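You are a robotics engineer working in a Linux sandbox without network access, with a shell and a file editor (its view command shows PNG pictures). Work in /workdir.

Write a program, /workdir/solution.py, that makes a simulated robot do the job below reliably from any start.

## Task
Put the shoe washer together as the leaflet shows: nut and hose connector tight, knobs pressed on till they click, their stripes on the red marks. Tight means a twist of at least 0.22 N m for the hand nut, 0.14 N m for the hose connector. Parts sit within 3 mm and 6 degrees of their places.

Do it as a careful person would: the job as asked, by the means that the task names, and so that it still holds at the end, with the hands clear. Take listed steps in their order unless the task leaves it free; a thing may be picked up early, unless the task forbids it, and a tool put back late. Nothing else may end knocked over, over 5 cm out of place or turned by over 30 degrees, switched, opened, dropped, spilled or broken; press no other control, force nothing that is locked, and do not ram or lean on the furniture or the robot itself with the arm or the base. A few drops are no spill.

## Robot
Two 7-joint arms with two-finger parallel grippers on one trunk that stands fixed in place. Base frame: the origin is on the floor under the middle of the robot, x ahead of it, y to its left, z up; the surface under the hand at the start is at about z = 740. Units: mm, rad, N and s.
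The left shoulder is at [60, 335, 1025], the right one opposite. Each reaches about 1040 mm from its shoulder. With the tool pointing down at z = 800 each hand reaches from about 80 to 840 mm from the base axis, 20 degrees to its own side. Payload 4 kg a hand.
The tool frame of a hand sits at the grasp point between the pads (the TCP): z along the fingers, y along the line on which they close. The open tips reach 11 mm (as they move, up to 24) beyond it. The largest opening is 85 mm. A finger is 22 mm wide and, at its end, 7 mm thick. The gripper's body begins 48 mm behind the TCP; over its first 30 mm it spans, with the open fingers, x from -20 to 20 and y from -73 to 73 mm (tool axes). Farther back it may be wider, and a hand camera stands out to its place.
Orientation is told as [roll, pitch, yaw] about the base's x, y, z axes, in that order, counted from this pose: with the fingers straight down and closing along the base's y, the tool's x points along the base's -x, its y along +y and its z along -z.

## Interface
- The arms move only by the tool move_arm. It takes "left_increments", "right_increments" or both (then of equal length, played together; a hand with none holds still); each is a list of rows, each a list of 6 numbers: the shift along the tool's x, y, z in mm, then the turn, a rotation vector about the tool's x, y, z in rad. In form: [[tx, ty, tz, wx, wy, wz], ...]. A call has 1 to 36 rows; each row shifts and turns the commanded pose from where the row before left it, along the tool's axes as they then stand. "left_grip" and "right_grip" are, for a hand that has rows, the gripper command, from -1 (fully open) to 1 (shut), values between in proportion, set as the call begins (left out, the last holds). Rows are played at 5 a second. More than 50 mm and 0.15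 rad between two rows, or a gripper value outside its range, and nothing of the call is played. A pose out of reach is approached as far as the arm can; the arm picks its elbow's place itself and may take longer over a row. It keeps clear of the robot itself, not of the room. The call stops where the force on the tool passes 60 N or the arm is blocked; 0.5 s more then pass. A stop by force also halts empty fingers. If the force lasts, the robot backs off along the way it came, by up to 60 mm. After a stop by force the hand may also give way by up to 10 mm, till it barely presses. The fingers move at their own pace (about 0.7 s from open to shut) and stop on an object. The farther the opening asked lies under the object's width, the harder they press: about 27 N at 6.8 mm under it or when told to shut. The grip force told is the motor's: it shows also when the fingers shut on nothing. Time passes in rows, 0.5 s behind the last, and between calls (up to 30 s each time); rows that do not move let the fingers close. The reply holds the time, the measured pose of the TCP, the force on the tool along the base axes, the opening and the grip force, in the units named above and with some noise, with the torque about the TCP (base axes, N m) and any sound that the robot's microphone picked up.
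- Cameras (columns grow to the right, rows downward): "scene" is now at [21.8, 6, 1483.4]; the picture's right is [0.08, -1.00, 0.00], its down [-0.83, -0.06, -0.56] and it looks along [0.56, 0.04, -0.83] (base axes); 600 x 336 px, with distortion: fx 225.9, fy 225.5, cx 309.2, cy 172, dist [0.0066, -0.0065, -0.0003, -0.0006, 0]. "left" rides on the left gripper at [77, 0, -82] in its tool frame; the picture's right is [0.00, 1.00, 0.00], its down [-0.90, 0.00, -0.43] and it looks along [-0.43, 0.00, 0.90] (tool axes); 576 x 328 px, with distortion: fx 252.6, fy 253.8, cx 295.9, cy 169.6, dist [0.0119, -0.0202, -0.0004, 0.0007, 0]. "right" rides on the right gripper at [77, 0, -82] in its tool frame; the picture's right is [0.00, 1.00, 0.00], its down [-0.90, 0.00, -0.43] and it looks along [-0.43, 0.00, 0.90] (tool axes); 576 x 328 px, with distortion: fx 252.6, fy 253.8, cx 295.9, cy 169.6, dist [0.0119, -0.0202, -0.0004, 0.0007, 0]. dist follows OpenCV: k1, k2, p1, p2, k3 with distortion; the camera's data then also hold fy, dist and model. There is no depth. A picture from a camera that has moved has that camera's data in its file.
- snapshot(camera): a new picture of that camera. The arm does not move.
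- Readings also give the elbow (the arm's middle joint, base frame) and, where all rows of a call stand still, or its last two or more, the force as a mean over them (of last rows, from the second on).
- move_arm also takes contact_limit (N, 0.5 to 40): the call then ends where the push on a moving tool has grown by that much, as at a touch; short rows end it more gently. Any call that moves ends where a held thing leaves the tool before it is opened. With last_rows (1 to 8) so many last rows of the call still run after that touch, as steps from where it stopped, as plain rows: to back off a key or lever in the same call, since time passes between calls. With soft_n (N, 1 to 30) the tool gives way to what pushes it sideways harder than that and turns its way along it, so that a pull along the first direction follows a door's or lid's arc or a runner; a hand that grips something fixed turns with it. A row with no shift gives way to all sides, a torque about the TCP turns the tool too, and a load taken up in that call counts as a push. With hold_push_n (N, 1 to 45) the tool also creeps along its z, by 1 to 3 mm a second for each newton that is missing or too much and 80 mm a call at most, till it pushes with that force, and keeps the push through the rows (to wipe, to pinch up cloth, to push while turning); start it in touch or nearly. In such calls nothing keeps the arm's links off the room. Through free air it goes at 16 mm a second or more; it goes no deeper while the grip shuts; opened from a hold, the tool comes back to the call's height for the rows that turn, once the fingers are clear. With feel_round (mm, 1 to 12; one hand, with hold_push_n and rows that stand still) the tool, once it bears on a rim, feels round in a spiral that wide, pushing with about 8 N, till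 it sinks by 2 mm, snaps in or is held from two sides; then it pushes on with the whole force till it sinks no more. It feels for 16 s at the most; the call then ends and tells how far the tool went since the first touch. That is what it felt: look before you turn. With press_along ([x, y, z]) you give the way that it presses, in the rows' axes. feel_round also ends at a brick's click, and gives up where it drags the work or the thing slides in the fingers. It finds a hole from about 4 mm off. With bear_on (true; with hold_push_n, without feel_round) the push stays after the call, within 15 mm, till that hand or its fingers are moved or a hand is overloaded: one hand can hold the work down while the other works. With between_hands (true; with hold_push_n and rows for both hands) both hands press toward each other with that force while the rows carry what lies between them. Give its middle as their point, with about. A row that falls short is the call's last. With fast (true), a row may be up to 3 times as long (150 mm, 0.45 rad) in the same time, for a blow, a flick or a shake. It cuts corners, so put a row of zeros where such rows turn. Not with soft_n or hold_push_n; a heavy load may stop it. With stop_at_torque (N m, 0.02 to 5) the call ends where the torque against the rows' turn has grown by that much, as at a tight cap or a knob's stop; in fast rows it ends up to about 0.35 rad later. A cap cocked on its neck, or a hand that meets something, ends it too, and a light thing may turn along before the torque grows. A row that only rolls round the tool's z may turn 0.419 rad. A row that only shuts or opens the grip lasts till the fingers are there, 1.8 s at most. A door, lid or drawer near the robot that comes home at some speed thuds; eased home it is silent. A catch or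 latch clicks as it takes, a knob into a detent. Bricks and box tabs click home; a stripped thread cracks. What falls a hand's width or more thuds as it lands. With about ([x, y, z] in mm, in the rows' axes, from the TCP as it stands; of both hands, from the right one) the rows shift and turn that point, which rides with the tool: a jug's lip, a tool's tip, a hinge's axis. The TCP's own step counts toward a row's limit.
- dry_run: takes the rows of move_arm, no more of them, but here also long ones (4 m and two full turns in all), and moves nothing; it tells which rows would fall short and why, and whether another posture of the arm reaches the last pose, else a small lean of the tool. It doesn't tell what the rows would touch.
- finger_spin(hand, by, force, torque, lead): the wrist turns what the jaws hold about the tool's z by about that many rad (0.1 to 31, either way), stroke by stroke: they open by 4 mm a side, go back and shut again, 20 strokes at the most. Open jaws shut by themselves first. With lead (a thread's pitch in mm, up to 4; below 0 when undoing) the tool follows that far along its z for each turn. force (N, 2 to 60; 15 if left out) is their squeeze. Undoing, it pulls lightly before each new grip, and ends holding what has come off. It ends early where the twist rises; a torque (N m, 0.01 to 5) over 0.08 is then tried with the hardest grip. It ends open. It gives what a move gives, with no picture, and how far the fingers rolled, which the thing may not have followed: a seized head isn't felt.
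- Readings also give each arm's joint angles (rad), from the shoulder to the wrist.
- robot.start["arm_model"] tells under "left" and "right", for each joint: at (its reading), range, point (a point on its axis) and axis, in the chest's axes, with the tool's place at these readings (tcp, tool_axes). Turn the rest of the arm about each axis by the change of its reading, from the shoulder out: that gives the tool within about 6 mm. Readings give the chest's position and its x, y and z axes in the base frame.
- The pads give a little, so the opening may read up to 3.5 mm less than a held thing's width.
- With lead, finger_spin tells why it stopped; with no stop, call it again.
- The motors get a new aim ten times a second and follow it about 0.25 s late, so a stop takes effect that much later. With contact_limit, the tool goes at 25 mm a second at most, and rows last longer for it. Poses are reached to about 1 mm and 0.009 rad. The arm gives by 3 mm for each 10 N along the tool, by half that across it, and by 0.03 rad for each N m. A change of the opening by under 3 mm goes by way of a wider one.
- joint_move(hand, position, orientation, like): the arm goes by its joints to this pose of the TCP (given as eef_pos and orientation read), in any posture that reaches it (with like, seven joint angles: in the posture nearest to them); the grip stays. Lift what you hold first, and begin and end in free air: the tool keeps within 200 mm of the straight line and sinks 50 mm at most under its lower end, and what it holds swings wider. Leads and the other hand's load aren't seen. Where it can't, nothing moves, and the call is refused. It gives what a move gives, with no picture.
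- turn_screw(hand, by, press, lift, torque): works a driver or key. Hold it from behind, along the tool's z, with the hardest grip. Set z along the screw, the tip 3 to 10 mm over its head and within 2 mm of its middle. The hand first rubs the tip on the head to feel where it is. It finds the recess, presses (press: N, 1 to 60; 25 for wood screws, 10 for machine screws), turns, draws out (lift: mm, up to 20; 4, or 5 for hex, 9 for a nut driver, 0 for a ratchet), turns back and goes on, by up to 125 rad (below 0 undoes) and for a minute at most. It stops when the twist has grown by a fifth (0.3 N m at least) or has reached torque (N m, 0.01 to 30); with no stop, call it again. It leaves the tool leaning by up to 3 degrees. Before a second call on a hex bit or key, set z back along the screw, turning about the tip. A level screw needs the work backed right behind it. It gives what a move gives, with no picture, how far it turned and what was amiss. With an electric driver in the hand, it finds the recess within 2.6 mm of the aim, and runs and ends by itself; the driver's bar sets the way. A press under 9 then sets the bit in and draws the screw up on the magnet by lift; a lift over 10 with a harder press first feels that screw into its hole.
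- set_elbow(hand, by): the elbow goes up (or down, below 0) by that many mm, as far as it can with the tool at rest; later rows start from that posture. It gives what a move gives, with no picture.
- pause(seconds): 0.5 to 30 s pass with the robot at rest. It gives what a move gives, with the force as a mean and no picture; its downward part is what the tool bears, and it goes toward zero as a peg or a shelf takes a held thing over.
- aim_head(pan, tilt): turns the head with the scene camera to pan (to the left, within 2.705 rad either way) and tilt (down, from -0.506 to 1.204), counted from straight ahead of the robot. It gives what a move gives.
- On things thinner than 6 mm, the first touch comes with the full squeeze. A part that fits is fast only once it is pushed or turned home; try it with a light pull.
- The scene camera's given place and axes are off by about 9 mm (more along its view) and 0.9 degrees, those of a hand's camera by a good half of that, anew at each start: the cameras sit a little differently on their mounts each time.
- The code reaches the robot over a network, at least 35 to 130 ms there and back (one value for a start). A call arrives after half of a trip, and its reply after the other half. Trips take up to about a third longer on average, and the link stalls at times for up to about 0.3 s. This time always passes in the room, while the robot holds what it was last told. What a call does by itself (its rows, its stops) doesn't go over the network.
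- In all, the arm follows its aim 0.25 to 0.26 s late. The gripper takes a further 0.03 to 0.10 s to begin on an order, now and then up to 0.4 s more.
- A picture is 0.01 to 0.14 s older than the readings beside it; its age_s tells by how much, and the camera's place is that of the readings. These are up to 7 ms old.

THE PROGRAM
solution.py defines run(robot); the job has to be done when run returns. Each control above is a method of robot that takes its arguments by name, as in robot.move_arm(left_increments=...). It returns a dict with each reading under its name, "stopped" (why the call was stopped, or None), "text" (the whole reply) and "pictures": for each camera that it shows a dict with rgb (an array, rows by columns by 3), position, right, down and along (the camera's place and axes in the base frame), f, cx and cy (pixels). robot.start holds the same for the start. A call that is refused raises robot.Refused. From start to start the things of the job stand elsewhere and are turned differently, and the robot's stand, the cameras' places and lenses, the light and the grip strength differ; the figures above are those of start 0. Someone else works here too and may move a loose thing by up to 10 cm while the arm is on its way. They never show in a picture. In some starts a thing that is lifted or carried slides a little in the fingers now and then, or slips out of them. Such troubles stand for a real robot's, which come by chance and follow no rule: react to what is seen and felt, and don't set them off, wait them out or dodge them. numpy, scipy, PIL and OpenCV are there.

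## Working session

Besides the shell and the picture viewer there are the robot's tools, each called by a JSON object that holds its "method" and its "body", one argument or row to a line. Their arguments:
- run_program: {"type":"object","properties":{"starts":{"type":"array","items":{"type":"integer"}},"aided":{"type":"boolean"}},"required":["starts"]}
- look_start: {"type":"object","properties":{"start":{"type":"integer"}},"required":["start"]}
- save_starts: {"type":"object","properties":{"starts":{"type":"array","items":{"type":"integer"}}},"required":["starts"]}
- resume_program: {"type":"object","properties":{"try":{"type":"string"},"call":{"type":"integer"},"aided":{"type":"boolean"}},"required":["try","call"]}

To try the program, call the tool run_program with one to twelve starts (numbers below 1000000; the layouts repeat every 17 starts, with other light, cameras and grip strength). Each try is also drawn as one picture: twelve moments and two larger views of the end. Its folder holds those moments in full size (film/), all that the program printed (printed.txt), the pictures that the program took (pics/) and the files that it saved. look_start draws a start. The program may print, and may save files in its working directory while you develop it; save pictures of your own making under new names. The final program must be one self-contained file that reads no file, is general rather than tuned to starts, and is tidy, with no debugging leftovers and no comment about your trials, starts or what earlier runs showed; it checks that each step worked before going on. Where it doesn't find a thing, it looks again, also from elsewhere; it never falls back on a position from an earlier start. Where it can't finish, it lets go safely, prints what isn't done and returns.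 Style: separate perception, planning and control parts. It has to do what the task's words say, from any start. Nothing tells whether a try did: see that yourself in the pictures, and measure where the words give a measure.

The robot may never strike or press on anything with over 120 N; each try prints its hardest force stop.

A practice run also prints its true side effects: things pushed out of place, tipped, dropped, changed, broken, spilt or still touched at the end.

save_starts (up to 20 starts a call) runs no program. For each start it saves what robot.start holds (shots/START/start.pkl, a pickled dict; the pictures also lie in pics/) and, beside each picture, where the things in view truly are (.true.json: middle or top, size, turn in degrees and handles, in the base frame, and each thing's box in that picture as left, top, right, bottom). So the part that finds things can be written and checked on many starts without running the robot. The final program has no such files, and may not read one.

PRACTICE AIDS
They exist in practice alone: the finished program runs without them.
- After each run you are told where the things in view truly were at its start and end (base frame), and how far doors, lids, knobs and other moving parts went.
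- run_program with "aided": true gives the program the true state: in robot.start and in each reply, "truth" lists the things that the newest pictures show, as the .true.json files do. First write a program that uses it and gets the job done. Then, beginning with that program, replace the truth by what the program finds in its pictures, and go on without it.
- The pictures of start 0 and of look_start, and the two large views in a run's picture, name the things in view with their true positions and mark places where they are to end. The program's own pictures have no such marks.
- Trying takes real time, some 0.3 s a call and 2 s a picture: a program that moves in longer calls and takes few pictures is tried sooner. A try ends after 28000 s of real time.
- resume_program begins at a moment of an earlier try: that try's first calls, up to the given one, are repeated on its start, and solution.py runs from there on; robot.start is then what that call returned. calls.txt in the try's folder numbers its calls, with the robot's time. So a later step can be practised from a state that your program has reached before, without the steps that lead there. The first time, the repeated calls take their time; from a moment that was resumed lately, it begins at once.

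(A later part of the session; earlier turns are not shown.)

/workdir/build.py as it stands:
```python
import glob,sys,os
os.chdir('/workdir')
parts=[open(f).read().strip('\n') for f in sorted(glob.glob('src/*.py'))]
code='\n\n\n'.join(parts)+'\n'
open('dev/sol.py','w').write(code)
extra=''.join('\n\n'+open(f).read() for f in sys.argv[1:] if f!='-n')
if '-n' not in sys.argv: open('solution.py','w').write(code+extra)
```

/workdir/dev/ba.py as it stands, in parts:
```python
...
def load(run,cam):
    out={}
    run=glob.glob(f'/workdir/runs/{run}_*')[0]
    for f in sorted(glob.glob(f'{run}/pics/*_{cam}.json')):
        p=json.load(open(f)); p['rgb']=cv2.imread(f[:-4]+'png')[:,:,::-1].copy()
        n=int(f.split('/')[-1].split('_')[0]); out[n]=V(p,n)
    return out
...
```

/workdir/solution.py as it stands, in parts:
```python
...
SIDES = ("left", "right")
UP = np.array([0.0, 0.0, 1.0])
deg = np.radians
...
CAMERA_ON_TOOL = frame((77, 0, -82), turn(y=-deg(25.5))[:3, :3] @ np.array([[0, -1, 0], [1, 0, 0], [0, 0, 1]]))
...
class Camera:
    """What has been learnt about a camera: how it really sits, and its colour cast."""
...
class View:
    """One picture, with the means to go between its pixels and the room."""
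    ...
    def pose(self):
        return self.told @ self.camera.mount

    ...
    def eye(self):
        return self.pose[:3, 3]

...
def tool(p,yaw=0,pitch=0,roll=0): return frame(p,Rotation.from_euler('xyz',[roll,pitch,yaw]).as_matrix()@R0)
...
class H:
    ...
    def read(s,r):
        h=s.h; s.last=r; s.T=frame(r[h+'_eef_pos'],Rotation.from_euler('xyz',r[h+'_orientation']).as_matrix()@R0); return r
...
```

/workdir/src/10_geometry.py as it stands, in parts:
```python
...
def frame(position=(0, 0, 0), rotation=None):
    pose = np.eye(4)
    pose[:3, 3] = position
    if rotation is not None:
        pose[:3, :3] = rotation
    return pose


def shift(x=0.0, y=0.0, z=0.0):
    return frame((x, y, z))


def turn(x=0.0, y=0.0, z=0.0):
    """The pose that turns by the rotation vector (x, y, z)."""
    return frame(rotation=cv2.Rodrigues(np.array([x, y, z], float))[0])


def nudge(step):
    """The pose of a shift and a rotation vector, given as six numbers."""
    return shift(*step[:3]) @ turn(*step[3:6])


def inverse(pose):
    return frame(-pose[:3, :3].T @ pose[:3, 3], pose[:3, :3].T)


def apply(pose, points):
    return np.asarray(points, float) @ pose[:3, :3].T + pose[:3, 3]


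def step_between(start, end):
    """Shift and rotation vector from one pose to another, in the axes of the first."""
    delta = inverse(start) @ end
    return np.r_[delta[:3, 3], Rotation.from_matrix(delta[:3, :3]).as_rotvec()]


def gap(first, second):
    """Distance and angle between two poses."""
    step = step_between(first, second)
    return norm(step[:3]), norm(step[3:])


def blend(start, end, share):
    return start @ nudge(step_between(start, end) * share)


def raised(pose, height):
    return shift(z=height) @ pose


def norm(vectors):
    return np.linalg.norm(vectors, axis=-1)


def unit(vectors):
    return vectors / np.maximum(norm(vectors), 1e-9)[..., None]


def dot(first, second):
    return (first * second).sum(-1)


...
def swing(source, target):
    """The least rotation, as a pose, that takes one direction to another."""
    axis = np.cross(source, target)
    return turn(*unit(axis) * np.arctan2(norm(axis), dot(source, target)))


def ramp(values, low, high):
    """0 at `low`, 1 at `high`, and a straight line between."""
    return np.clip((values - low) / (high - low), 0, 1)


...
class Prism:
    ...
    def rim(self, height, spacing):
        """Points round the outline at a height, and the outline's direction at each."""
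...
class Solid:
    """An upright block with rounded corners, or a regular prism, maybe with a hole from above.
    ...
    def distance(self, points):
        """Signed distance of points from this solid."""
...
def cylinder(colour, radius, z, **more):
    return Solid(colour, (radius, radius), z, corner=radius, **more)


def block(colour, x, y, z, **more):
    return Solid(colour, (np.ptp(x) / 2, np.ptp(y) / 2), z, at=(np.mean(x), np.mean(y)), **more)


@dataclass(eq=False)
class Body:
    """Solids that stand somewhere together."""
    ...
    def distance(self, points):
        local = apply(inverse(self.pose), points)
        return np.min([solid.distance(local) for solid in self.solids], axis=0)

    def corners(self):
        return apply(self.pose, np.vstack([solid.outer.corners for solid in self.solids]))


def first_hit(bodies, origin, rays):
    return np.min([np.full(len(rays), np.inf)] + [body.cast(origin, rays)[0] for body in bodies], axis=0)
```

View /workdir/runs/009_start17/film.png

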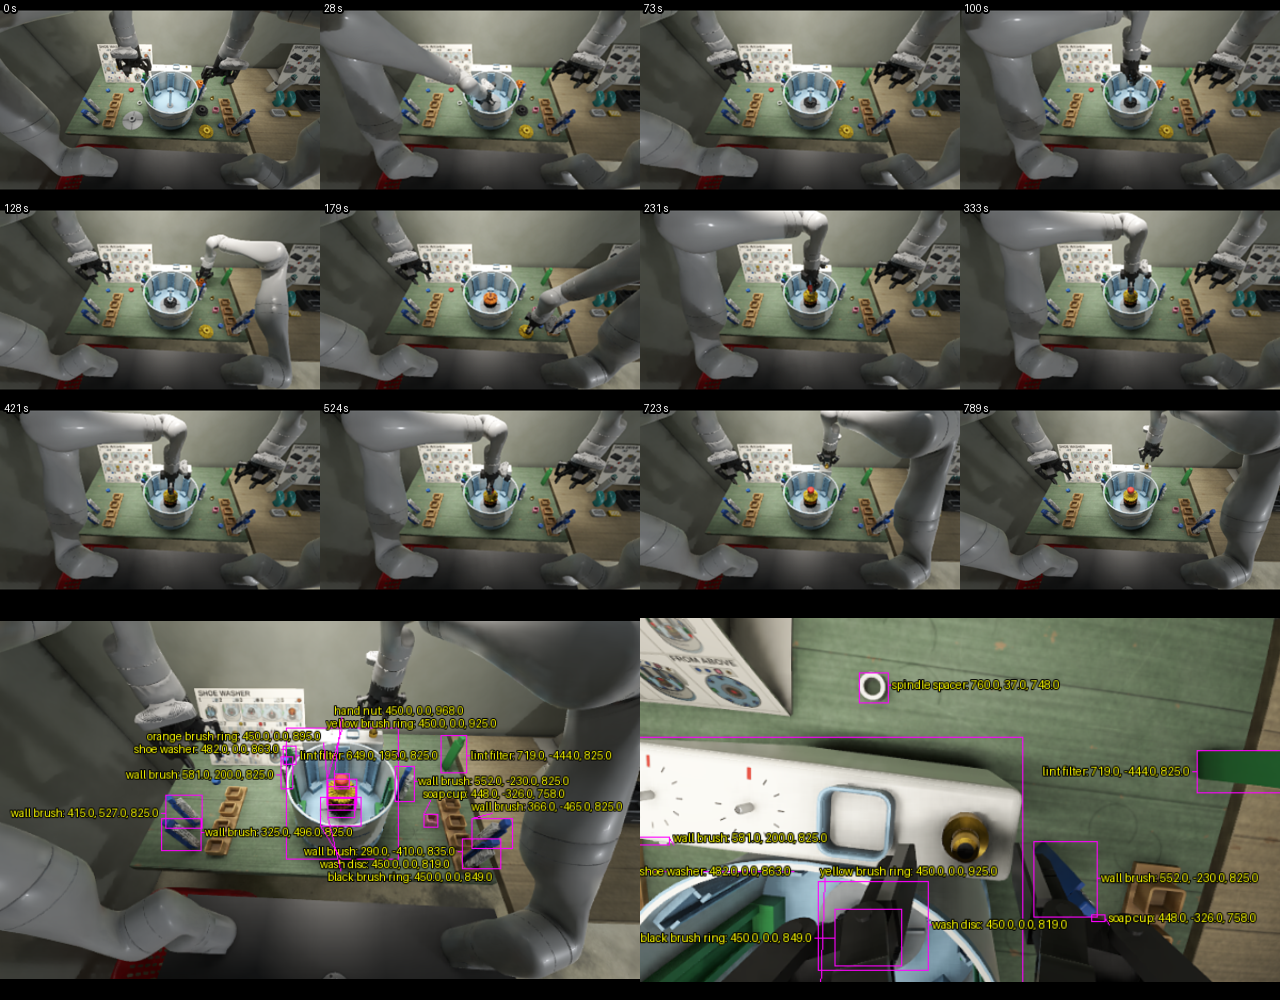

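```bash
cd /workdir; cat > src/20_shapes.py <<'EOF'
# ======================================================================================
# The shapes of the things
# ======================================================================================

# The washer's frame lies on the table under the spindle, with x toward the console.
TUB_INSIDE, TUB_OUTSIDE, TUB_FLOOR, TUB_TOP = 151.7, 156.0, 60.0, 234.0
SPINDLE_SEAT, SPINDLE_TOP, STUD_TOP = 64.0, 209.0, 228.0
RAIL_FOOT, RAIL_LIPS, RAIL_TOP = 84.0, 214.7, 220.5
SLOT_FRONT, SLOT_BACK, SLOT_HALF = 140.0, 146.1, 20.6
CONSOLE_TOP, CONSOLE_SEAT, FITTINGS_TOP = 234.0, 235.0, 246.0
SHAFTS, HOLDER, INLET = ((190.0, 100.0), (190.0, 36.0)), (190.0, -33.0), (190.0, -100.0)
RAILS = tuple((number * np.pi / 4, "green" if number % 4 == 2 else "pale") for number in range(8))


def rail_solids(angle, colour):
    def piece(x, y, top):
        return block(colour, x, y, (TUB_FLOOR, top), spin=angle, edges="t")

    return [piece((SLOT_BACK, TUB_INSIDE), (-24, 24), RAIL_TOP),
            piece((SLOT_FRONT, SLOT_BACK), (SLOT_HALF, 24), RAIL_TOP),
            piece((SLOT_FRONT, SLOT_BACK), (-24, -SLOT_HALF), RAIL_TOP),
            piece((137, SLOT_FRONT), (13.6, 24), RAIL_LIPS),
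            piece((137, SLOT_FRONT), (-24, -13.6), RAIL_LIPS),
            piece((120.2, SLOT_BACK), (-23.8, 23.8), RAIL_FOOT)]


WASHER_CORE = (
    cylinder("casing", TUB_OUTSIDE, (0, TUB_TOP), edges="h", hole=(TUB_INSIDE,) * 3 + (TUB_TOP - TUB_FLOOR + 1,)),
    cylinder("casing", 159, (0, 40), edges=""),
    cylinder("pale", TUB_INSIDE, (TUB_FLOOR - 1, TUB_FLOOR), edges=""),
    block("white", (158, 222), (-130, 130), (0, CONSOLE_TOP), corner=6, edges=""),
    cylinder("steel", 22, (TUB_FLOOR, SPINDLE_SEAT), edges="t"),
    Solid("steel", (7.5, 7.5), (SPINDLE_SEAT, SPINDLE_TOP), corner=2.5, edges=""),
    cylinder("steel", 4, (SPINDLE_TOP, STUD_TOP), edges=""),
    *(cylinder("steel", 3, (CONSOLE_TOP, FITTINGS_TOP - 2), at=at, edges="") for at in SHAFTS),
    Solid("pale", (21.5, 21.5), (CONSOLE_TOP, FITTINGS_TOP - 0.3), at=HOLDER, corner=8, hole=(19.3, 19.3, 5, 13),
          edges="th"),
    cylinder("brass", 5.1, (CONSOLE_TOP, FITTINGS_TOP - 0.8), at=INLET, edges="tu"))
WASHER = (
    *WASHER_CORE,
    *(block("red", (x + 17.5, x + 25), (y - 1.2, y + 1.2), (CONSOLE_TOP, CONSOLE_TOP + 0.2), edges="t")
      for x, y in SHAFTS),
    *(solid for rail in RAILS for solid in rail_solids(*rail)))
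WASHER_HULL = (
    *WASHER_CORE,
    *(block(colour, (front, TUB_INSIDE), (-24, 24), (TUB_FLOOR, top), spin=angle)
      for angle, colour in RAILS for front, top in ((137, RAIL_TOP), (120, RAIL_FOOT))))


@dataclass(frozen=True, eq=False)
class Kind:
    """A sort of part, in a frame at the middle of its underside as it is fitted."""
    name: str
    solids: tuple
    patch: float            # radius of the patch of its first solid's colour that it is sought by
    widths: tuple           # where it is gripped: a diameter, or the widths of a block along y and x
    tip_floor: float        # the finger tips stay above this height
    symmetry: int           # how often it is the same in a full turn; 0 for a round part
    grip_at: tuple = (0.0, 0.0)

    @property
    def colour(self):
        return self.solids[0].colour

    @property
    def height(self):
        return max(solid.z[1] for solid in self.solids)

    @property
    def is_long(self):
        return self.height > 100

    @cached_property
    def spheres(self):
        """Middles and radii of balls that stand for the part while it is carried."""
        if self.is_long:
            back = max(solid.outer.outline[:, 1].max() for solid in self.solids)
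            return np.array([(x, y, z, 7) for z in np.linspace(7, 140, 8)
                             for x, y in ((-14, back - 6), (14, back - 6), (0, 9 - back))])
        widest = max(self.solids, key=lambda solid: solid.half[0])
        return np.c_[widest.outer.rim(7, 12)[0] * ((1 - 6 / widest.half[0],) * 2 + (1,)),
                     np.full(len(widest.outer.rim(7, 12)[0]), 7)]


def hub(colour, radius):
    return cylinder(colour, radius, (0, 30), hole=(8.5, 8.5, 0, 30), edges="th")


def ring(colour):
    return Kind(f"{colour} brush ring", (hub(colour, 20.1), cylinder(colour, 43, (2, 15), edges="")),
                43, (40,), 18, 4)


DISC = Kind("wash disc", (hub("grey", 22.1), cylinder("grey", 72, (0, 3.2), edges="t"),
                          *(block("grey", (22, 69), (-1.6, 1.6), (3.2, 10.5), spin=number * np.pi / 2, edges="t")
                            for number in range(4))), 72, (45.5,), 13.5, 4)
RINGS = {colour: ring(colour) for colour in ("black", "orange", "yellow")}
SPACER = Kind("spacer", (cylinder("white", 17, (0, 15.5), hole=(11, 11, 11, 16)),), 17, (34.7,), 3, 0)
NUT = Kind("hand nut", (Solid("red", (21, 21), (0, 18), sides=8), Solid("red", (15, 15), (18, 23), sides=8, edges="")),
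           21, (45,), 3.5, 8)
BRUSH = Kind("wall brush", (block("blue", (-11, 11), (0.6, 15.7), (145, 170), corner=1.5),
                            block("blue", (-20, 20), (12, 16), (0, 145)),
                            block("blue", (-11, 11), (4, 12), (0, 145)),
                            block("blue", (-11, 11), (-6, 4), (0, 3), edges=""),
                            block("white", (-10, 10), (-16, 4), (9, 142), edges="")),
             11, (16, 23), 149, 1, (0, 8.1))
FILTER = Kind("lint filter", (block("green", (-11, 11), (-4.4, 10.8), (145, 170), corner=1.5),
                              block("green", (-20, 20), (7, 11), (0, 145)),
                              block("green", (-11, 11), (-10.5, 7), (0, 145)),
                              block("mesh", (-9, 9), (-11, -10.5), (6, 139), edges="")),
              11, (16, 23), 149, 1, (0, 3.2))
KNOB = Kind("knob", (cylinder("blue", 15.3, (0, 16.6)), block("white", (4.5, 14.5), (-1.25, 1.25), (16.6, 17.6), edges="t")),
            15, (32,), 3, 1)
CUP = Kind("soap cup", (Solid("pink", (18, 18), (0, 35.5), corner=5, hole=(15, 15, 3, 33)),), 19, (36, 36), 17, 4)
CONNECTOR = Kind("hose connector", (cylinder("brass", 14, (0, 13)), cylinder("brass", 7, (13, 33.4), edges="tu"),
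                                    cylinder("bore", 4.3, (33.4, 33.5), edges="t")), 14, (28.5,), 2.5, 0)


class Part(Body):
    def __init__(self, kind, pose):
        super().__init__(kind.solids, pose)
        self.kind = kind

    @property
    def middle(self):
        return apply(self.pose, (0, 0, self.kind.height / 2))


@dataclass(frozen=True, eq=False)
class Seat:
    """Where a part belongs on the washer, and how it gets there."""
    kind: Kind
    pose: np.ndarray
    way: str        # slide, screw, rail, click or set
    mouth: float    # height at which the part's underside first meets the washer
    twist: float = 0.0      # of a thread: the twist to tighten it with, in N m
    lead: float = 0.0       # of a thread: its pitch


def rail_seats(kind, colour):
    plate = kind.solids[1].middle[1]
    across = shift((SLOT_FRONT + SLOT_BACK) / 2 - plate, 0, RAIL_FOOT) @ turn(z=-np.pi / 2)
    return [Seat(kind, turn(z=angle) @ across, "rail", TUB_TOP) for angle, rail in RAILS if rail == colour]


def leaflet_steps():
    """The leaflet's steps in their order; the seats of one step may be filled in any order."""
    steps, height = [], SPINDLE_SEAT
    for kind in (DISC, RINGS["black"], SPACER, RINGS["orange"], SPACER, RINGS["yellow"]):
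        steps.append([Seat(kind, shift(z=height), "slide", STUD_TOP)])
        height += np.ceil(kind.height)
    return [*steps,
            [Seat(NUT, shift(z=height), "screw", STUD_TOP, twist=0.32, lead=1.25)],
            rail_seats(BRUSH, "pale"),
            rail_seats(FILTER, "green"),
            [Seat(KNOB, shift(*at, CONSOLE_SEAT), "click", FITTINGS_TOP) for at in SHAFTS],
            [Seat(CUP, shift(*HOLDER, CONSOLE_SEAT), "set", FITTINGS_TOP)],
            [Seat(CONNECTOR, shift(*INLET, CONSOLE_SEAT), "screw", FITTINGS_TOP, twist=0.22, lead=3.0)]]


# The hand, in the tool's frame.
FULL_OPENING, PAD_HALF = 85.0, 11.0


def finger_base(opening):
    """y and z of the joint that carries a finger; the fingers reach farther as they close."""
    y = opening / 2 + 7.5
    return y, np.sqrt(57.15 ** 2 - (y - 12.7) ** 2) - 80


def finger_tip(opening):
    return finger_base(opening)[1] + 47.5


@lru_cache
def hand_spheres(opening):
    """Middles and radii of balls that fill the hand and the wrist."""
    (y, z), tip, half = finger_base(opening), finger_tip(opening), opening / 2
    finger = [(x, half + 3.5, tip - 3.5, 3.5) for x in (-7.5, 0, 7.5)]
    finger += [(x, half + 6.5, tip - back, 6.5) for x in (-4.5, 4.5) for back in (11, 21, 31, 41)]
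    finger += [(x, *np.add((y, z), share * np.subtract((12.7, -80), (y, z))), 8) for x in (-12, 12) for share in (0, 0.3)]
    finger += [(0, *np.add((y + 10, z - 2), share * np.subtract((57, -76), (y + 10, z - 2))), 14)
               for share in (0, 0.33, 0.67, 1)]
    body = [(x, y, -56, 9) for x in (-12, 12) for y in (-34, -17, 0, 17, 34)] + [(0, y, -82, 24) for y in (-28, 0, 28)]
    body += [(0, 0, -back, 42) for back in (120, 150, 180)] + [(0, 0, -back, 52) for back in (220, 265, 310)]
    body += [(-43, 0, -92, 17), (-43, 0, -110, 17), (80, 0, -98, 24), (55, 0, -113, 15)]
    body += [(58, y, -153, 28) for y in (-25, 0, 25)]
    return np.vstack([finger, np.multiply(finger, (1, -1, 1, 1)), body])


@lru_cache
def finger_solids(opening):
    """Blocks that cover the fingers as the hand's own camera sees them."""
    (y, z), tip, half = finger_base(opening), finger_tip(opening), opening / 2
    pieces = ((12, (half - 0.5, half + 14), (z, tip + 1)), (15, (half + 2, y + 26), (z - 20, z + 12)),
              (21, (y / 2 - 2, 75), (-82, z + 2)))
    return tuple(block("finger", (-depth, depth), np.multiply(sign, across), along)
                 for sign in (-1, 1) for depth, across, along in pieces)
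EOF
cat > src/50_paths.py <<'EOF'
# ======================================================================================
# Planning: reach, room and paths
# ======================================================================================

CRUISE = 195.0          # across the table the hand and its load keep this far above it
ROOMY = 30.0            # more room than this is not told apart


def eased(distance, angle, pace=30.0):
    """Shares of a move, one for each row, that start and end gently."""
    count = int(np.ceil(max(distance / pace, angle / 0.09))) + 1
    even = np.arange(1, count + 1) / count
    return even * even * (3 - 2 * even)


def line(start, end, pace=30.0):
    """Poses along the straight way, without the start."""
    return np.array([blend(start, end, share) for share in eased(*gap(start, end), pace)])


def downward(spin=0.0, tilt=0.0):
    """The tool pointing down, tilted toward its camera's side and then turned about the upright."""
    return turn(z=spin) @ turn(y=np.pi + tilt)


class Arm:
    """An arm's reach, worked out for the posture with the elbow up."""

    def __init__(self, side, start):
        model = start["arm_model"][side]
        points = np.array(model["point"])
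        self.side, self.sign = side, 1 if side == "left" else -1
        self.shoulder = start["chest position"] + points[1] @ np.array(start["chest axes"])
        self.upper, self.fore = norm(points[3] - points[1]), norm(points[5] - points[3])
        self.hand = norm(model["tcp"] - points[5])
        self.rest = shift(*self.shoulder + (250, 210 * self.sign, 130)) @ downward(np.pi, 0.2)

    def joints(self, positions, directions):
        """Wrist, elbow and the wrist's hinge for places and directions of the tool."""
        wrist = positions - self.hand * directions
        span, toward = norm(wrist - self.shoulder)[..., None], unit(wrist - self.shoulder)
        along = (self.upper ** 2 - self.fore ** 2 + span ** 2) / (2 * span)
        out = np.sqrt(np.maximum(self.upper ** 2 - along ** 2, 0))
        elbow = self.shoulder + along * toward + out * unit(UP - toward * toward[..., 2:])
        return wrist, elbow, unit(np.cross(wrist - elbow, directions))

    def roll(self, poses):
        """The last joint's angle."""
        hinge = self.joints(poses[..., :3, 3], poses[..., :3, 2])[2]
        return np.arctan2(-dot(hinge, poses[..., :3, 0]), -dot(hinge, poses[..., :3, 1]))

    def strain(self, poses):
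        """0 for poses well within reach, rising to 1 at its bounds."""
        wrist, elbow, _ = self.joints(poses[..., :3, 3], poses[..., :3, 2])
        span = norm(wrist - self.shoulder)
        bend = np.arccos(np.clip(dot(unit(wrist - elbow), poses[..., :3, 2]), -1, 1))
        stretch = self.upper + self.fore - 14
        return np.max([np.zeros_like(span), 1 + (span - stretch) / 45, 1 + (275 - span) / 45,
                       1 + (bend - 1.95) / 0.15, 1 + (0.3 - bend) / 0.2, 1 + (abs(self.roll(poses)) - 2.8) / 0.4,
                       1 + (150 - norm((wrist - self.shoulder)[..., :2])) / 60], axis=0)

    def arc(self, start, end, pace=30.0):
        """Poses along a straight way on which the last joint turns evenly, so never past its ends."""
        rolls = self.roll(start), self.roll(end)
        angle = abs(rolls[1] - rolls[0]) + norm(end[:3, 2] - start[:3, 2])
        while True:
            shares = np.r_[0, eased(gap(start, end)[0], angle, pace)][:, None]
            positions = start[:3, 3] + shares * (end[:3, 3] - start[:3, 3])
            z = unit(start[:3, 2] + shares * (end[:3, 2] - start[:3, 2]))
            hinge, roll = self.joints(positions, z)[2], rolls[0] + shares * (rolls[1] - rolls[0])
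            y = -np.cos(roll) * hinge - np.sin(roll) * np.cross(z, hinge)
            poses = np.tile(np.eye(4), (len(shares), 1, 1))
            poses[:, :3] = np.stack([np.cross(y, z), y, z, positions], -1)
            turns = np.arccos(np.clip((np.sum(poses[1:, :3, :3] * poses[:-1, :3, :3], (1, 2)) - 1) / 2, -1, 1))
            if turns.max() < 0.14 or angle > 15:
                return poses[1:]
            angle = max(angle, 0.09 * len(turns)) * 1.25


class Room:
    """What a hand has to keep clear of, and the ways that it has."""

    def __init__(self, arm, table, bodies, opening, load=None):
        self.arm, self.table, self.bodies = arm, table, bodies
        self.spheres = hand_spheres(round(opening))
        if load is not None:
            self.spheres = np.vstack([self.spheres, np.c_[apply(load.pose, load.kind.spheres[:, :3]),
                                                          load.kind.spheres[:, 3]]])

    def _balls(self, poses):
        wrist, elbow, _ = self.arm.joints(poses[:, :3, 3], poses[:, :3, 2])
        forearm = wrist[:, None] + np.linspace(0.2, 1, 5)[:, None] * (elbow - wrist)[:, None]
        middles = np.einsum("nij,kj->nki", poses[:, :3, :3], self.spheres[:, :3]) + poses[:, None, :3, 3]
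        return np.concatenate([middles, forearm], 1), np.r_[self.spheres[:, 3], 55, 60, 65, 70, 75]

    def heights(self, poses):
        """How far the lowest point of the hand and its load is above the table."""
        middles, radii = self._balls(np.reshape(poses, (-1, 4, 4)))
        return (middles[..., 2] - radii).min(1) - self.table

    def clearance(self, poses, table_bonus=10.0):
        """The room round the hand at each pose; the table is known so well that less will do."""
        poses = np.asarray(poses)
        middles, radii = self._balls(poses.reshape(-1, 4, 4))
        radii = np.broadcast_to(radii, middles.shape[:2])
        room = np.minimum(middles[..., 2] - radii - self.table + table_bonus, ROOMY)
        for body in self.bodies:
            low, high = body.bounds
            near = np.all(abs(middles - (low + high) / 2) < (high - low) / 2 + radii[..., None] + ROOMY, axis=-1)
            if near.any():
                room[near] = np.minimum(room[near], body.distance(middles[near]) - radii[near])
        return room.min(1).reshape(poses.shape[:-2])

    def allows(self, poses, room, strain=1.0):
        return self.arm.strain(poses).max() <= strain and bool(np.all(self.clearance(poses) >= room))

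    def _climbs(self, pose, height):
        """Ways from a pose up to a height: straight, slanting toward the shoulder, or along the tool."""
        rise = height - self.heights(pose)[0]
        strain = max(1.0, self.arm.strain(pose) + 0.1)
        room = min(self.clearance(pose) - 1.5, 12)
        inward = unit((self.arm.shoulder - pose[:3, 3]) * (1, 1, 0))
        if rise <= 0:
            yield pose, np.zeros((0, 4, 4))
            return
        backward = -pose[:3, 2] * (1, 1, 0) / max(-pose[2, 2], 0.5)
        slants = [0 * inward, 0.35 * inward, backward, 0.8 * inward, -0.4 * inward]
        slants += [0.5 * apply(turn(z=angle), inward) for angle in (1.0, -1.0, 2.0, -2.0)]
        for slant, tilt in sorted(itertools.product(slants, (0, 0.3, 0.55)), key=lambda way: norm(way[0]) + 1.5 * way[1]):
            top = frame(pose[:3, 3] + rise * (UP + slant), (turn(*np.cross(UP, inward) * tilt) @ pose)[:3, :3])
            top = raised(top, height - self.heights(top)[0])
            if self.arm.strain(top) <= 1:
                way = line(pose, top, 22)
                if self.allows(way, np.minimum(room + norm(way[:, :3, 3] - pose[:3, 3]) / 25, 12), strain):
                    yield top, way

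    def routes(self, start, end):
        """Ways from one pose to another, the plainest first; each is a table of poses."""
        strain = max(1.0, self.arm.strain(start) + 0.1, self.arm.strain(end) + 0.1)
        lowest = min(self.heights([start, end]))
        if lowest >= CRUISE or norm((end - start)[:2, 3]) < 90:
            way = self.arm.arc(start, end)
            room = min(self.clearance([start, end]).min() - 1.5, 15)
            if self.allows(way, room, strain) and self.heights(way).min() > min(lowest, CRUISE) - 12:
                yield way
        for height in (CRUISE, TUB_TOP + 16, TUB_TOP + 45, TUB_TOP + 80, TUB_TOP + 120):
            ups = list(itertools.islice(self._climbs(start, height), 3))
            downs = list(itertools.islice(self._climbs(end, height), 3)) if ups else []
            for (first, up), (last, down) in itertools.product(ups, downs):
                room = min(self.clearance([first, last]).min() - 1.5, 18)
                for across in self._crossings(first, last):
                    if self.allows(across, room, strain) and self.heights(across).min() > CRUISE - 25:
                        yield np.concatenate([up, across, down[-2::-1], end[None]])
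                        break

    def _crossings(self, first, last):
        direct = self.arm.arc(first, last)
        yield direct
        middle = direct[len(direct) // 2]
        outward = unit((middle[:3, 3] - self.arm.shoulder) * (1, 1, 0))
        for out, up in ((0, 40), (-100, 20), (100, 20), (-180, 60)):
            via = shift(*out * outward + up * UP) @ middle
            yield np.concatenate([self.arm.arc(first, via), self.arm.arc(via, last)])


def viewpoints(room, target, distance, current, wish=UP, roll=None, earlier=()):
    """Tool poses from which the camera sees a point, the best first.

    `wish` is the direction to look from, `roll` the last joint's angle to prefer, and `earlier` are
    places that it has been seen from and that the new one is to differ from.
    """
    directions = [UP] + [apply(turn(z=spin) @ turn(y=tilt), UP) for tilt in (0.25, 0.5, 0.8)
                         for spin in np.arange(12) * np.pi / 6]
    poses, costs = [], []
    for direction, reach in itertools.product(directions, (distance, distance * 1.35)):
        if first_hit(room.bodies, target + direction * reach, -direction[None])[0] < reach - 25:
            continue
        likeness = sum(ramp(norm(direction - unit(place - target)), 0.6, 0.1) for place in earlier)
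        for spin in np.arange(12) * np.pi / 6:
            camera = shift(*target + direction * reach) @ swing(UP, direction) @ downward(spin)
            poses.append(camera @ inverse(CAMERA_ON_TOOL))
            costs.append(2 * norm(direction - wish) + 2 * likeness + 2 * (reach / distance - 1))
    if not poses:
        return []
    poses, arm = np.array(poses), room.arm
    strain, rolls = arm.strain(poses), arm.roll(poses)
    costs += 0.5 * strain + 0.5 * (1 + poses[:, 2, 2]) + norm(poses[:, :3, 3] - current[:3, 3]) / 600
    costs += 0.12 * abs(rolls - arm.roll(current)) if roll is None else 0.6 * abs(rolls - roll)
    poses = poses[np.argsort(costs)][strain[np.argsort(costs)] < 0.9]
    return poses[room.clearance(poses) >= 20] if len(poses) else []
EOF
python3 - <<'EOF'
s=open('/workdir/src/10_geometry.py').read()
s=s.replace('''    def corners(self):
        return apply(self.pose, np.vstack([solid.outer.corners for solid in self.solids]))
''','''    def corners(self):
        return apply(self.pose, corners_of(self.solids))

    @property
    def bounds(self):
        corners = self.corners()
        return corners.min(0), corners.max(0)
''').replace('''@dataclass(eq=False)
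class Body:''','''@lru_cache
def corners_of(solids):
    return np.vstack([solid.outer.corners for solid in solids])


@dataclass(eq=False)
class Body:''')
s=s.replace('''def blend(start, end, share):
    return start @ nudge(step_between(start, end) * share)''','''def blend(start, end, share):
    return start @ nudge(step_between(start, end) * share)''')
open('/workdir/src/10_geometry.py','w').write(s)
EOF
cat > src/70_hand.py <<'EOF'
# ======================================================================================
# Control: a hand
# ======================================================================================

class Setback(Exception):
    """Something didn't go as planned; the step is to be tried anew."""


class Dropped(Setback):
    """The part is no longer between the fingers."""


class Hand:
    """Moves one hand and keeps its readings."""

    def __init__(self, robot, side):
        self.robot, self.side, self.arm = robot, side, Arm(side, robot.start)
        self.camera, self.load = Camera(), None
        self._read(robot.start)
        self.aim = self.pose

    def _read(self, reply):
        def reading(name):
            return np.array(reply[f"{self.side}_{name}"], float)

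        self.pose = frame(reading("eef_pos"), Rotation.from_euler("xyz", reading("orientation")).as_matrix()) @ downward()
        self.force = reading("mean force" if f"{self.side}_mean force" in reply else "ft_force")
        self.torque, self.opening = reading("wrist_torque"), float(reading("opening"))
        self.squeeze, self.heard = float(reading("grasp_force")), str(reply.get("heard") or "")

    def _rows(self, poses):
        return [step_between(before, after).tolist() for before, after in zip([self.aim, *poses], poses)]

    def can_follow(self, poses):
        """Asks the robot whether the arm, as it stands, gets along a way."""
        stride = int(np.ceil(len(poses) / 36))
        try:
            reply = self.robot.dry_run(**{f"{self.side}_increments": self._rows(poses[::-1][::stride][::-1])})
        except self.robot.Refused:
            return False
        return "fall short" not in reply["text"]

    def follow(self, poses, still=0, opening=None, touching=False, **limits):
        """Goes through poses, a row each; True if a limit on force or torque ended it early."""
        poses = [*poses]
        poses += [poses[-1] if poses else self.aim] * still
        if opening is not None:
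            limits[f"{self.side}_grip"] = float(np.clip(1 - 2 * opening / FULL_OPENING, -1, 1))
        for first in range(0, len(poses), 36):
            chunk = poses[first:first + 36]
            reply = self.robot.move_arm(**{f"{self.side}_increments": self._rows(chunk)}, **limits)
            self._read(reply)
            stop, short = reply["stopped"] or "", any("out of reach" in name for name in reply)
            self.aim = self.pose if stop or short else chunk[-1]
            if self.load is not None and ("left the tool" in stop or self.opening < min(self.load.kind.widths) / 2):
                raise Dropped(f"the {self.load.kind.name} left the fingers")
            if stop and "asked" in stop:
                return True
            if stop or short and gap(self.pose, chunk[-1])[0] > 4:
                raise Setback(stop or "a pose was out of reach")
        if not touching and norm(self.force) < 3:
            self.aim = blend(self.aim, self.pose, 0.5)
        return False

    def go(self, pose, pace=30.0, **options):
        return self.follow(line(self.aim, pose, pace), **options)

    def settle(self, pose, point=(0, 0, 0), within=0.5):
        """Goes to a pose, and corrects till a point in the tool's frame is where it should be."""
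        for _ in range(4):
            self.go(pose, still=1)
            if norm((apply(self.pose, point) - apply(pose, point))[:2]) < within:
                break

    def grip(self, opening):
        self.follow([], still=1, opening=opening, touching=True)

    def look(self):
        picture = self.robot.snapshot(camera=self.side)["pictures"][self.side]
        screens = [Body(finger_solids(round(self.opening)), self.pose)]
        return View(picture, self.camera, screens)
EOF
cat > dev/s1.py <<'EOF'
import pickle,time
def run(robot):
    hands={s:Hand(robot,s) for s in SIDES}; log=[]
    ceiling=Body((block('x',(-500,1500),(-1500,1500),(0,290)),),shift(z=740))
    def travel(h,end):
        room=Room(h.arm,740,[ceiling],85)
        for k,way in enumerate(room.routes(h.aim,end)):
            if h.can_follow(way):
                h.follow(way,still=1); return True
            print('dry run says no',h.side,k,end[:3,3].round())
            if k>2: break
        return False
    for h in hands.values(): travel(h,h.arm.rest)
    T=[t for t in robot.start['truth'] if t['name']=='shoe washer'][0]; a=deg(T['yaw']+90); c=np.array([T['centre'][0]-31.5*np.cos(a),T['centre'][1]-31.5*np.sin(a),740])
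    def look(h,target,dist,tag,**kw):
        for p in viewpoints(Room(h.arm,740,[ceiling],85) if 0 else R(h),target,dist,h.aim,**kw)[:3]:
            if travel(h,p):
                v=h.look(); log.append((tag,h.side,h.pose,h.opening,v.told)); 
                r=robot.move_arm(**{h.side+'_increments':[[0]*6]}) if 0 else None
                return
        print('no view',target)
    class R(Room):
        def __init__(s,h): super().__init__(h.arm,740,[],85)
        def clearance(s,p,**k): return s.heights(p).reshape(np.shape(p)[:-2])-290
    for h in hands.values():
        s=h.arm.sign
        for x,y in ((330,620),(560,620),(780,580),(780,340),(560,370),(330,370),(330,120),(560,120),(780,100)):
            look(h,np.array([x,y*s,740.]),450,'survey')
        for roll,az in ((-1.7,0),(0,2.1),(1.7,4.2)):
            look(h,c+(0,0,150),290,'tub',roll=roll,wish=apply(turn(z=az)@turn(y=.4),UP))
        travel(h,h.arm.rest)
    pickle.dump(log,open('log.pkl','wb')); print(len(log))
EOF
python3 build.py dev/s1.py; cat > dev/fake.py <<'EOF'
import pickle,numpy as np
from scipy.spatial.transform import Rotation
class Fake:
    class Refused(Exception): pass
    def __init__(s,S,n=0):
        s.S=S; s.start=pickle.load(open(f'/workdir/shots/{n}/start.pkl','rb')); s.state=dict(s.start); s.rows=0
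        import json; s.start['truth']=json.load(open(f'/workdir/shots/{n}/pics/000_scene.true.json'))['things']
        s.T={h:S.frame(s.start[h+'_eef_pos'],Rotation.from_euler('xyz',s.start[h+'_orientation']).as_matrix())@S.downward() for h in S.SIDES}
    def dry_run(s,**k): return {'text':'ok'}
    def snapshot(s,camera): return {'pictures':s.start['pictures']}
    def move_arm(s,**k):
        for h in s.T:
            for r in k.get(h+'_increments',[]):
                assert np.linalg.norm(r[:3])<=50 and np.linalg.norm(r[3:])<=.15,r
                s.T[h]=s.T[h]@s.S.nudge(np.array(r)); s.rows+=1
            s.state[h+'_eef_pos']=s.T[h][:3,3]; s.state[h+'_orientation']=Rotation.from_matrix((s.T[h]@s.S.inverse(s.S.downward()))[:3,:3]).as_euler('xyz')
        return s.state
EOF
cd dev; time python3 -c "
import sys; sys.path.insert(0,'..')
import solution as S, fake, numpy as np,pickle
r=fake.Fake(S,11); a=S.Arm('left',r.start); print(a.shoulder,a.upper,a.fore,a.hand,a.roll(r.T['left']),r.start['left_joint angles'],a.strain(a.rest),S.Arm('right',r.start).strain(S.Arm('right',r.start).rest))
S.run(r); print(r.rows)
for tag,side,p,*_ in pickle.load(open('log.pkl','rb')): c=p@S.CAMERA_ON_TOOL; print(tag,side,c[:3,3].round(),c[:3,2].round(2),S.Arm(side,r.start).roll(p).round(1))
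"
```

```text
[  62.76692  334.58744 1024.9    ] 420.8012476217246 314.4361461409931 309.50012924068386 -2.923388242882102 [0.541, 0.356, 1.168, 1.332, -0.328, 1.66, -2.569] 0.0 0.0
24
512
survey left [ 330.  620. 1190.] [ 0.  0. -1.] 0.6
survey left [ 560.  620. 1190.] [ 0. -0. -1.] 0.8
survey left [ 780.  580. 1190.] [ 0. -0. -1.] 0.4
survey left [ 780.  340. 1190.] [ 0.  0. -1.] 0.7
survey left [ 560.  370. 1190.] [ 0.  0. -1.] 1.0
survey left [ 330.  370. 1190.] [ 0. -0. -1.] 1.9
survey left [ 330.  120. 1190.] [-0. -0. -1.] 2.0
survey left [ 560.  120. 1190.] [-0.  0. -1.] 1.9
survey left [ 780.  100. 1190.] [ 0. -0. -1.] 0.3
tub left [ 616.  198. 1171.] [-0.21 -0.12 -0.97] -1.5
tub left [ 554.  162. 1180.] [-0.  0. -1.] 0.3
tub left [ 484.   42. 1144.] [ 0.24  0.42 -0.88] 1.6
survey right [ 330. -620. 1190.] [ 0. -0. -1.] -0.6
survey right [ 560. -620. 1190.] [ 0.  0. -1.] -0.8
survey right [ 780. -580. 1190.] [ 0.  0. -1.] -0.4
survey right [ 780. -340. 1190.] [ 0.  0. -1.] -0.7
survey right [ 560. -370. 1190.] [ 0.  0. -1.] -1.0
survey right [ 330. -370. 1190.] [-0.  0. -1.] -1.9
survey right [ 330. -120. 1190.] [-0.  0. -1.] -2.0
survey right [ 560. -120. 1190.] [-0.  0. -1.] -1.9
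survey right [ 780. -100. 1190.] [ 0.  0. -1.] -0.3
tub right [ 554.  162. 1180.] [-0. -0. -1.] -1.0
tub right [ 554.  234. 1171.] [ 0.   -0.25 -0.97] -0.2
tub right [ 554.  162. 1180.] [ 0. -0. -1.] 1.0
real	0m3.222s
user	0m2.645s
sys	0m0.217s
```

```bash
cd /workdir; ls; ls src dev runs; wc -l src/* dev/*.py; cat build.py
```

```text
build.py
dev
pics
runs
shots
solution.py
src
start0
truth_all.txt
v
dev:
ba.py
cal004.npy
cal005r.npy
col.py
dv.py
e1.py
e2.py
e3.py
e4.py
f1.py
f2.py
f3.py
f4.py
f5.py
fake.py
log.pkl
m1.py
m2.py
m3.py
m4.py
mounts0.pkl
pb2.py
probe_base.py
s1.py
sheet.py
sol.py
t.py
washer.pkl
zoom.py

runs:
002_start9
003_start12
004_start0
005_start0
006_start0
007_start0
008_start0
009_start17

src:
00_head.py
10_geometry.py
20_shapes.py
30_vision.py
50_paths.py
70_hand.py
    17 src/00_head.py
   252 src/10_geometry.py
   198 src/20_shapes.py
   240 src/30_vision.py
   190 src/50_paths.py
    81 src/70_hand.py
    71 dev/ba.py
    40 dev/col.py
    74 dev/dv.py
    28 dev/e1.py
    48 dev/e2.py
    44 dev/e3.py
    43 dev/e4.py
    18 dev/f1.py
    22 dev/f2.py
    11 dev/f3.py
    21 dev/f4.py
     9 dev/f5.py
    17 dev/fake.py
    23 dev/m1.py
    26 dev/m2.py
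    10 dev/m3.py
     5 dev/m4.py
    53 dev/pb2.py
    54 dev/probe_base.py
    32 dev/s1.py
    20 dev/sheet.py
   988 dev/sol.py
    12 dev/t.py
    40 dev/zoom.py
  2687 total
import glob,sys,os
os.chdir('/workdir')
parts=[open(f).read().strip('\n') for f in sorted(glob.glob('src/*.py'))]
code='\n\n\n'.join(parts)+'\n'
open('dev/sol.py','w').write(code)
extra=''.join('\n\n'+open(f).read() for f in sys.argv[1:] if f!='-n')
if '-n' not in sys.argv: open('solution.py','w').write(code+extra)
```

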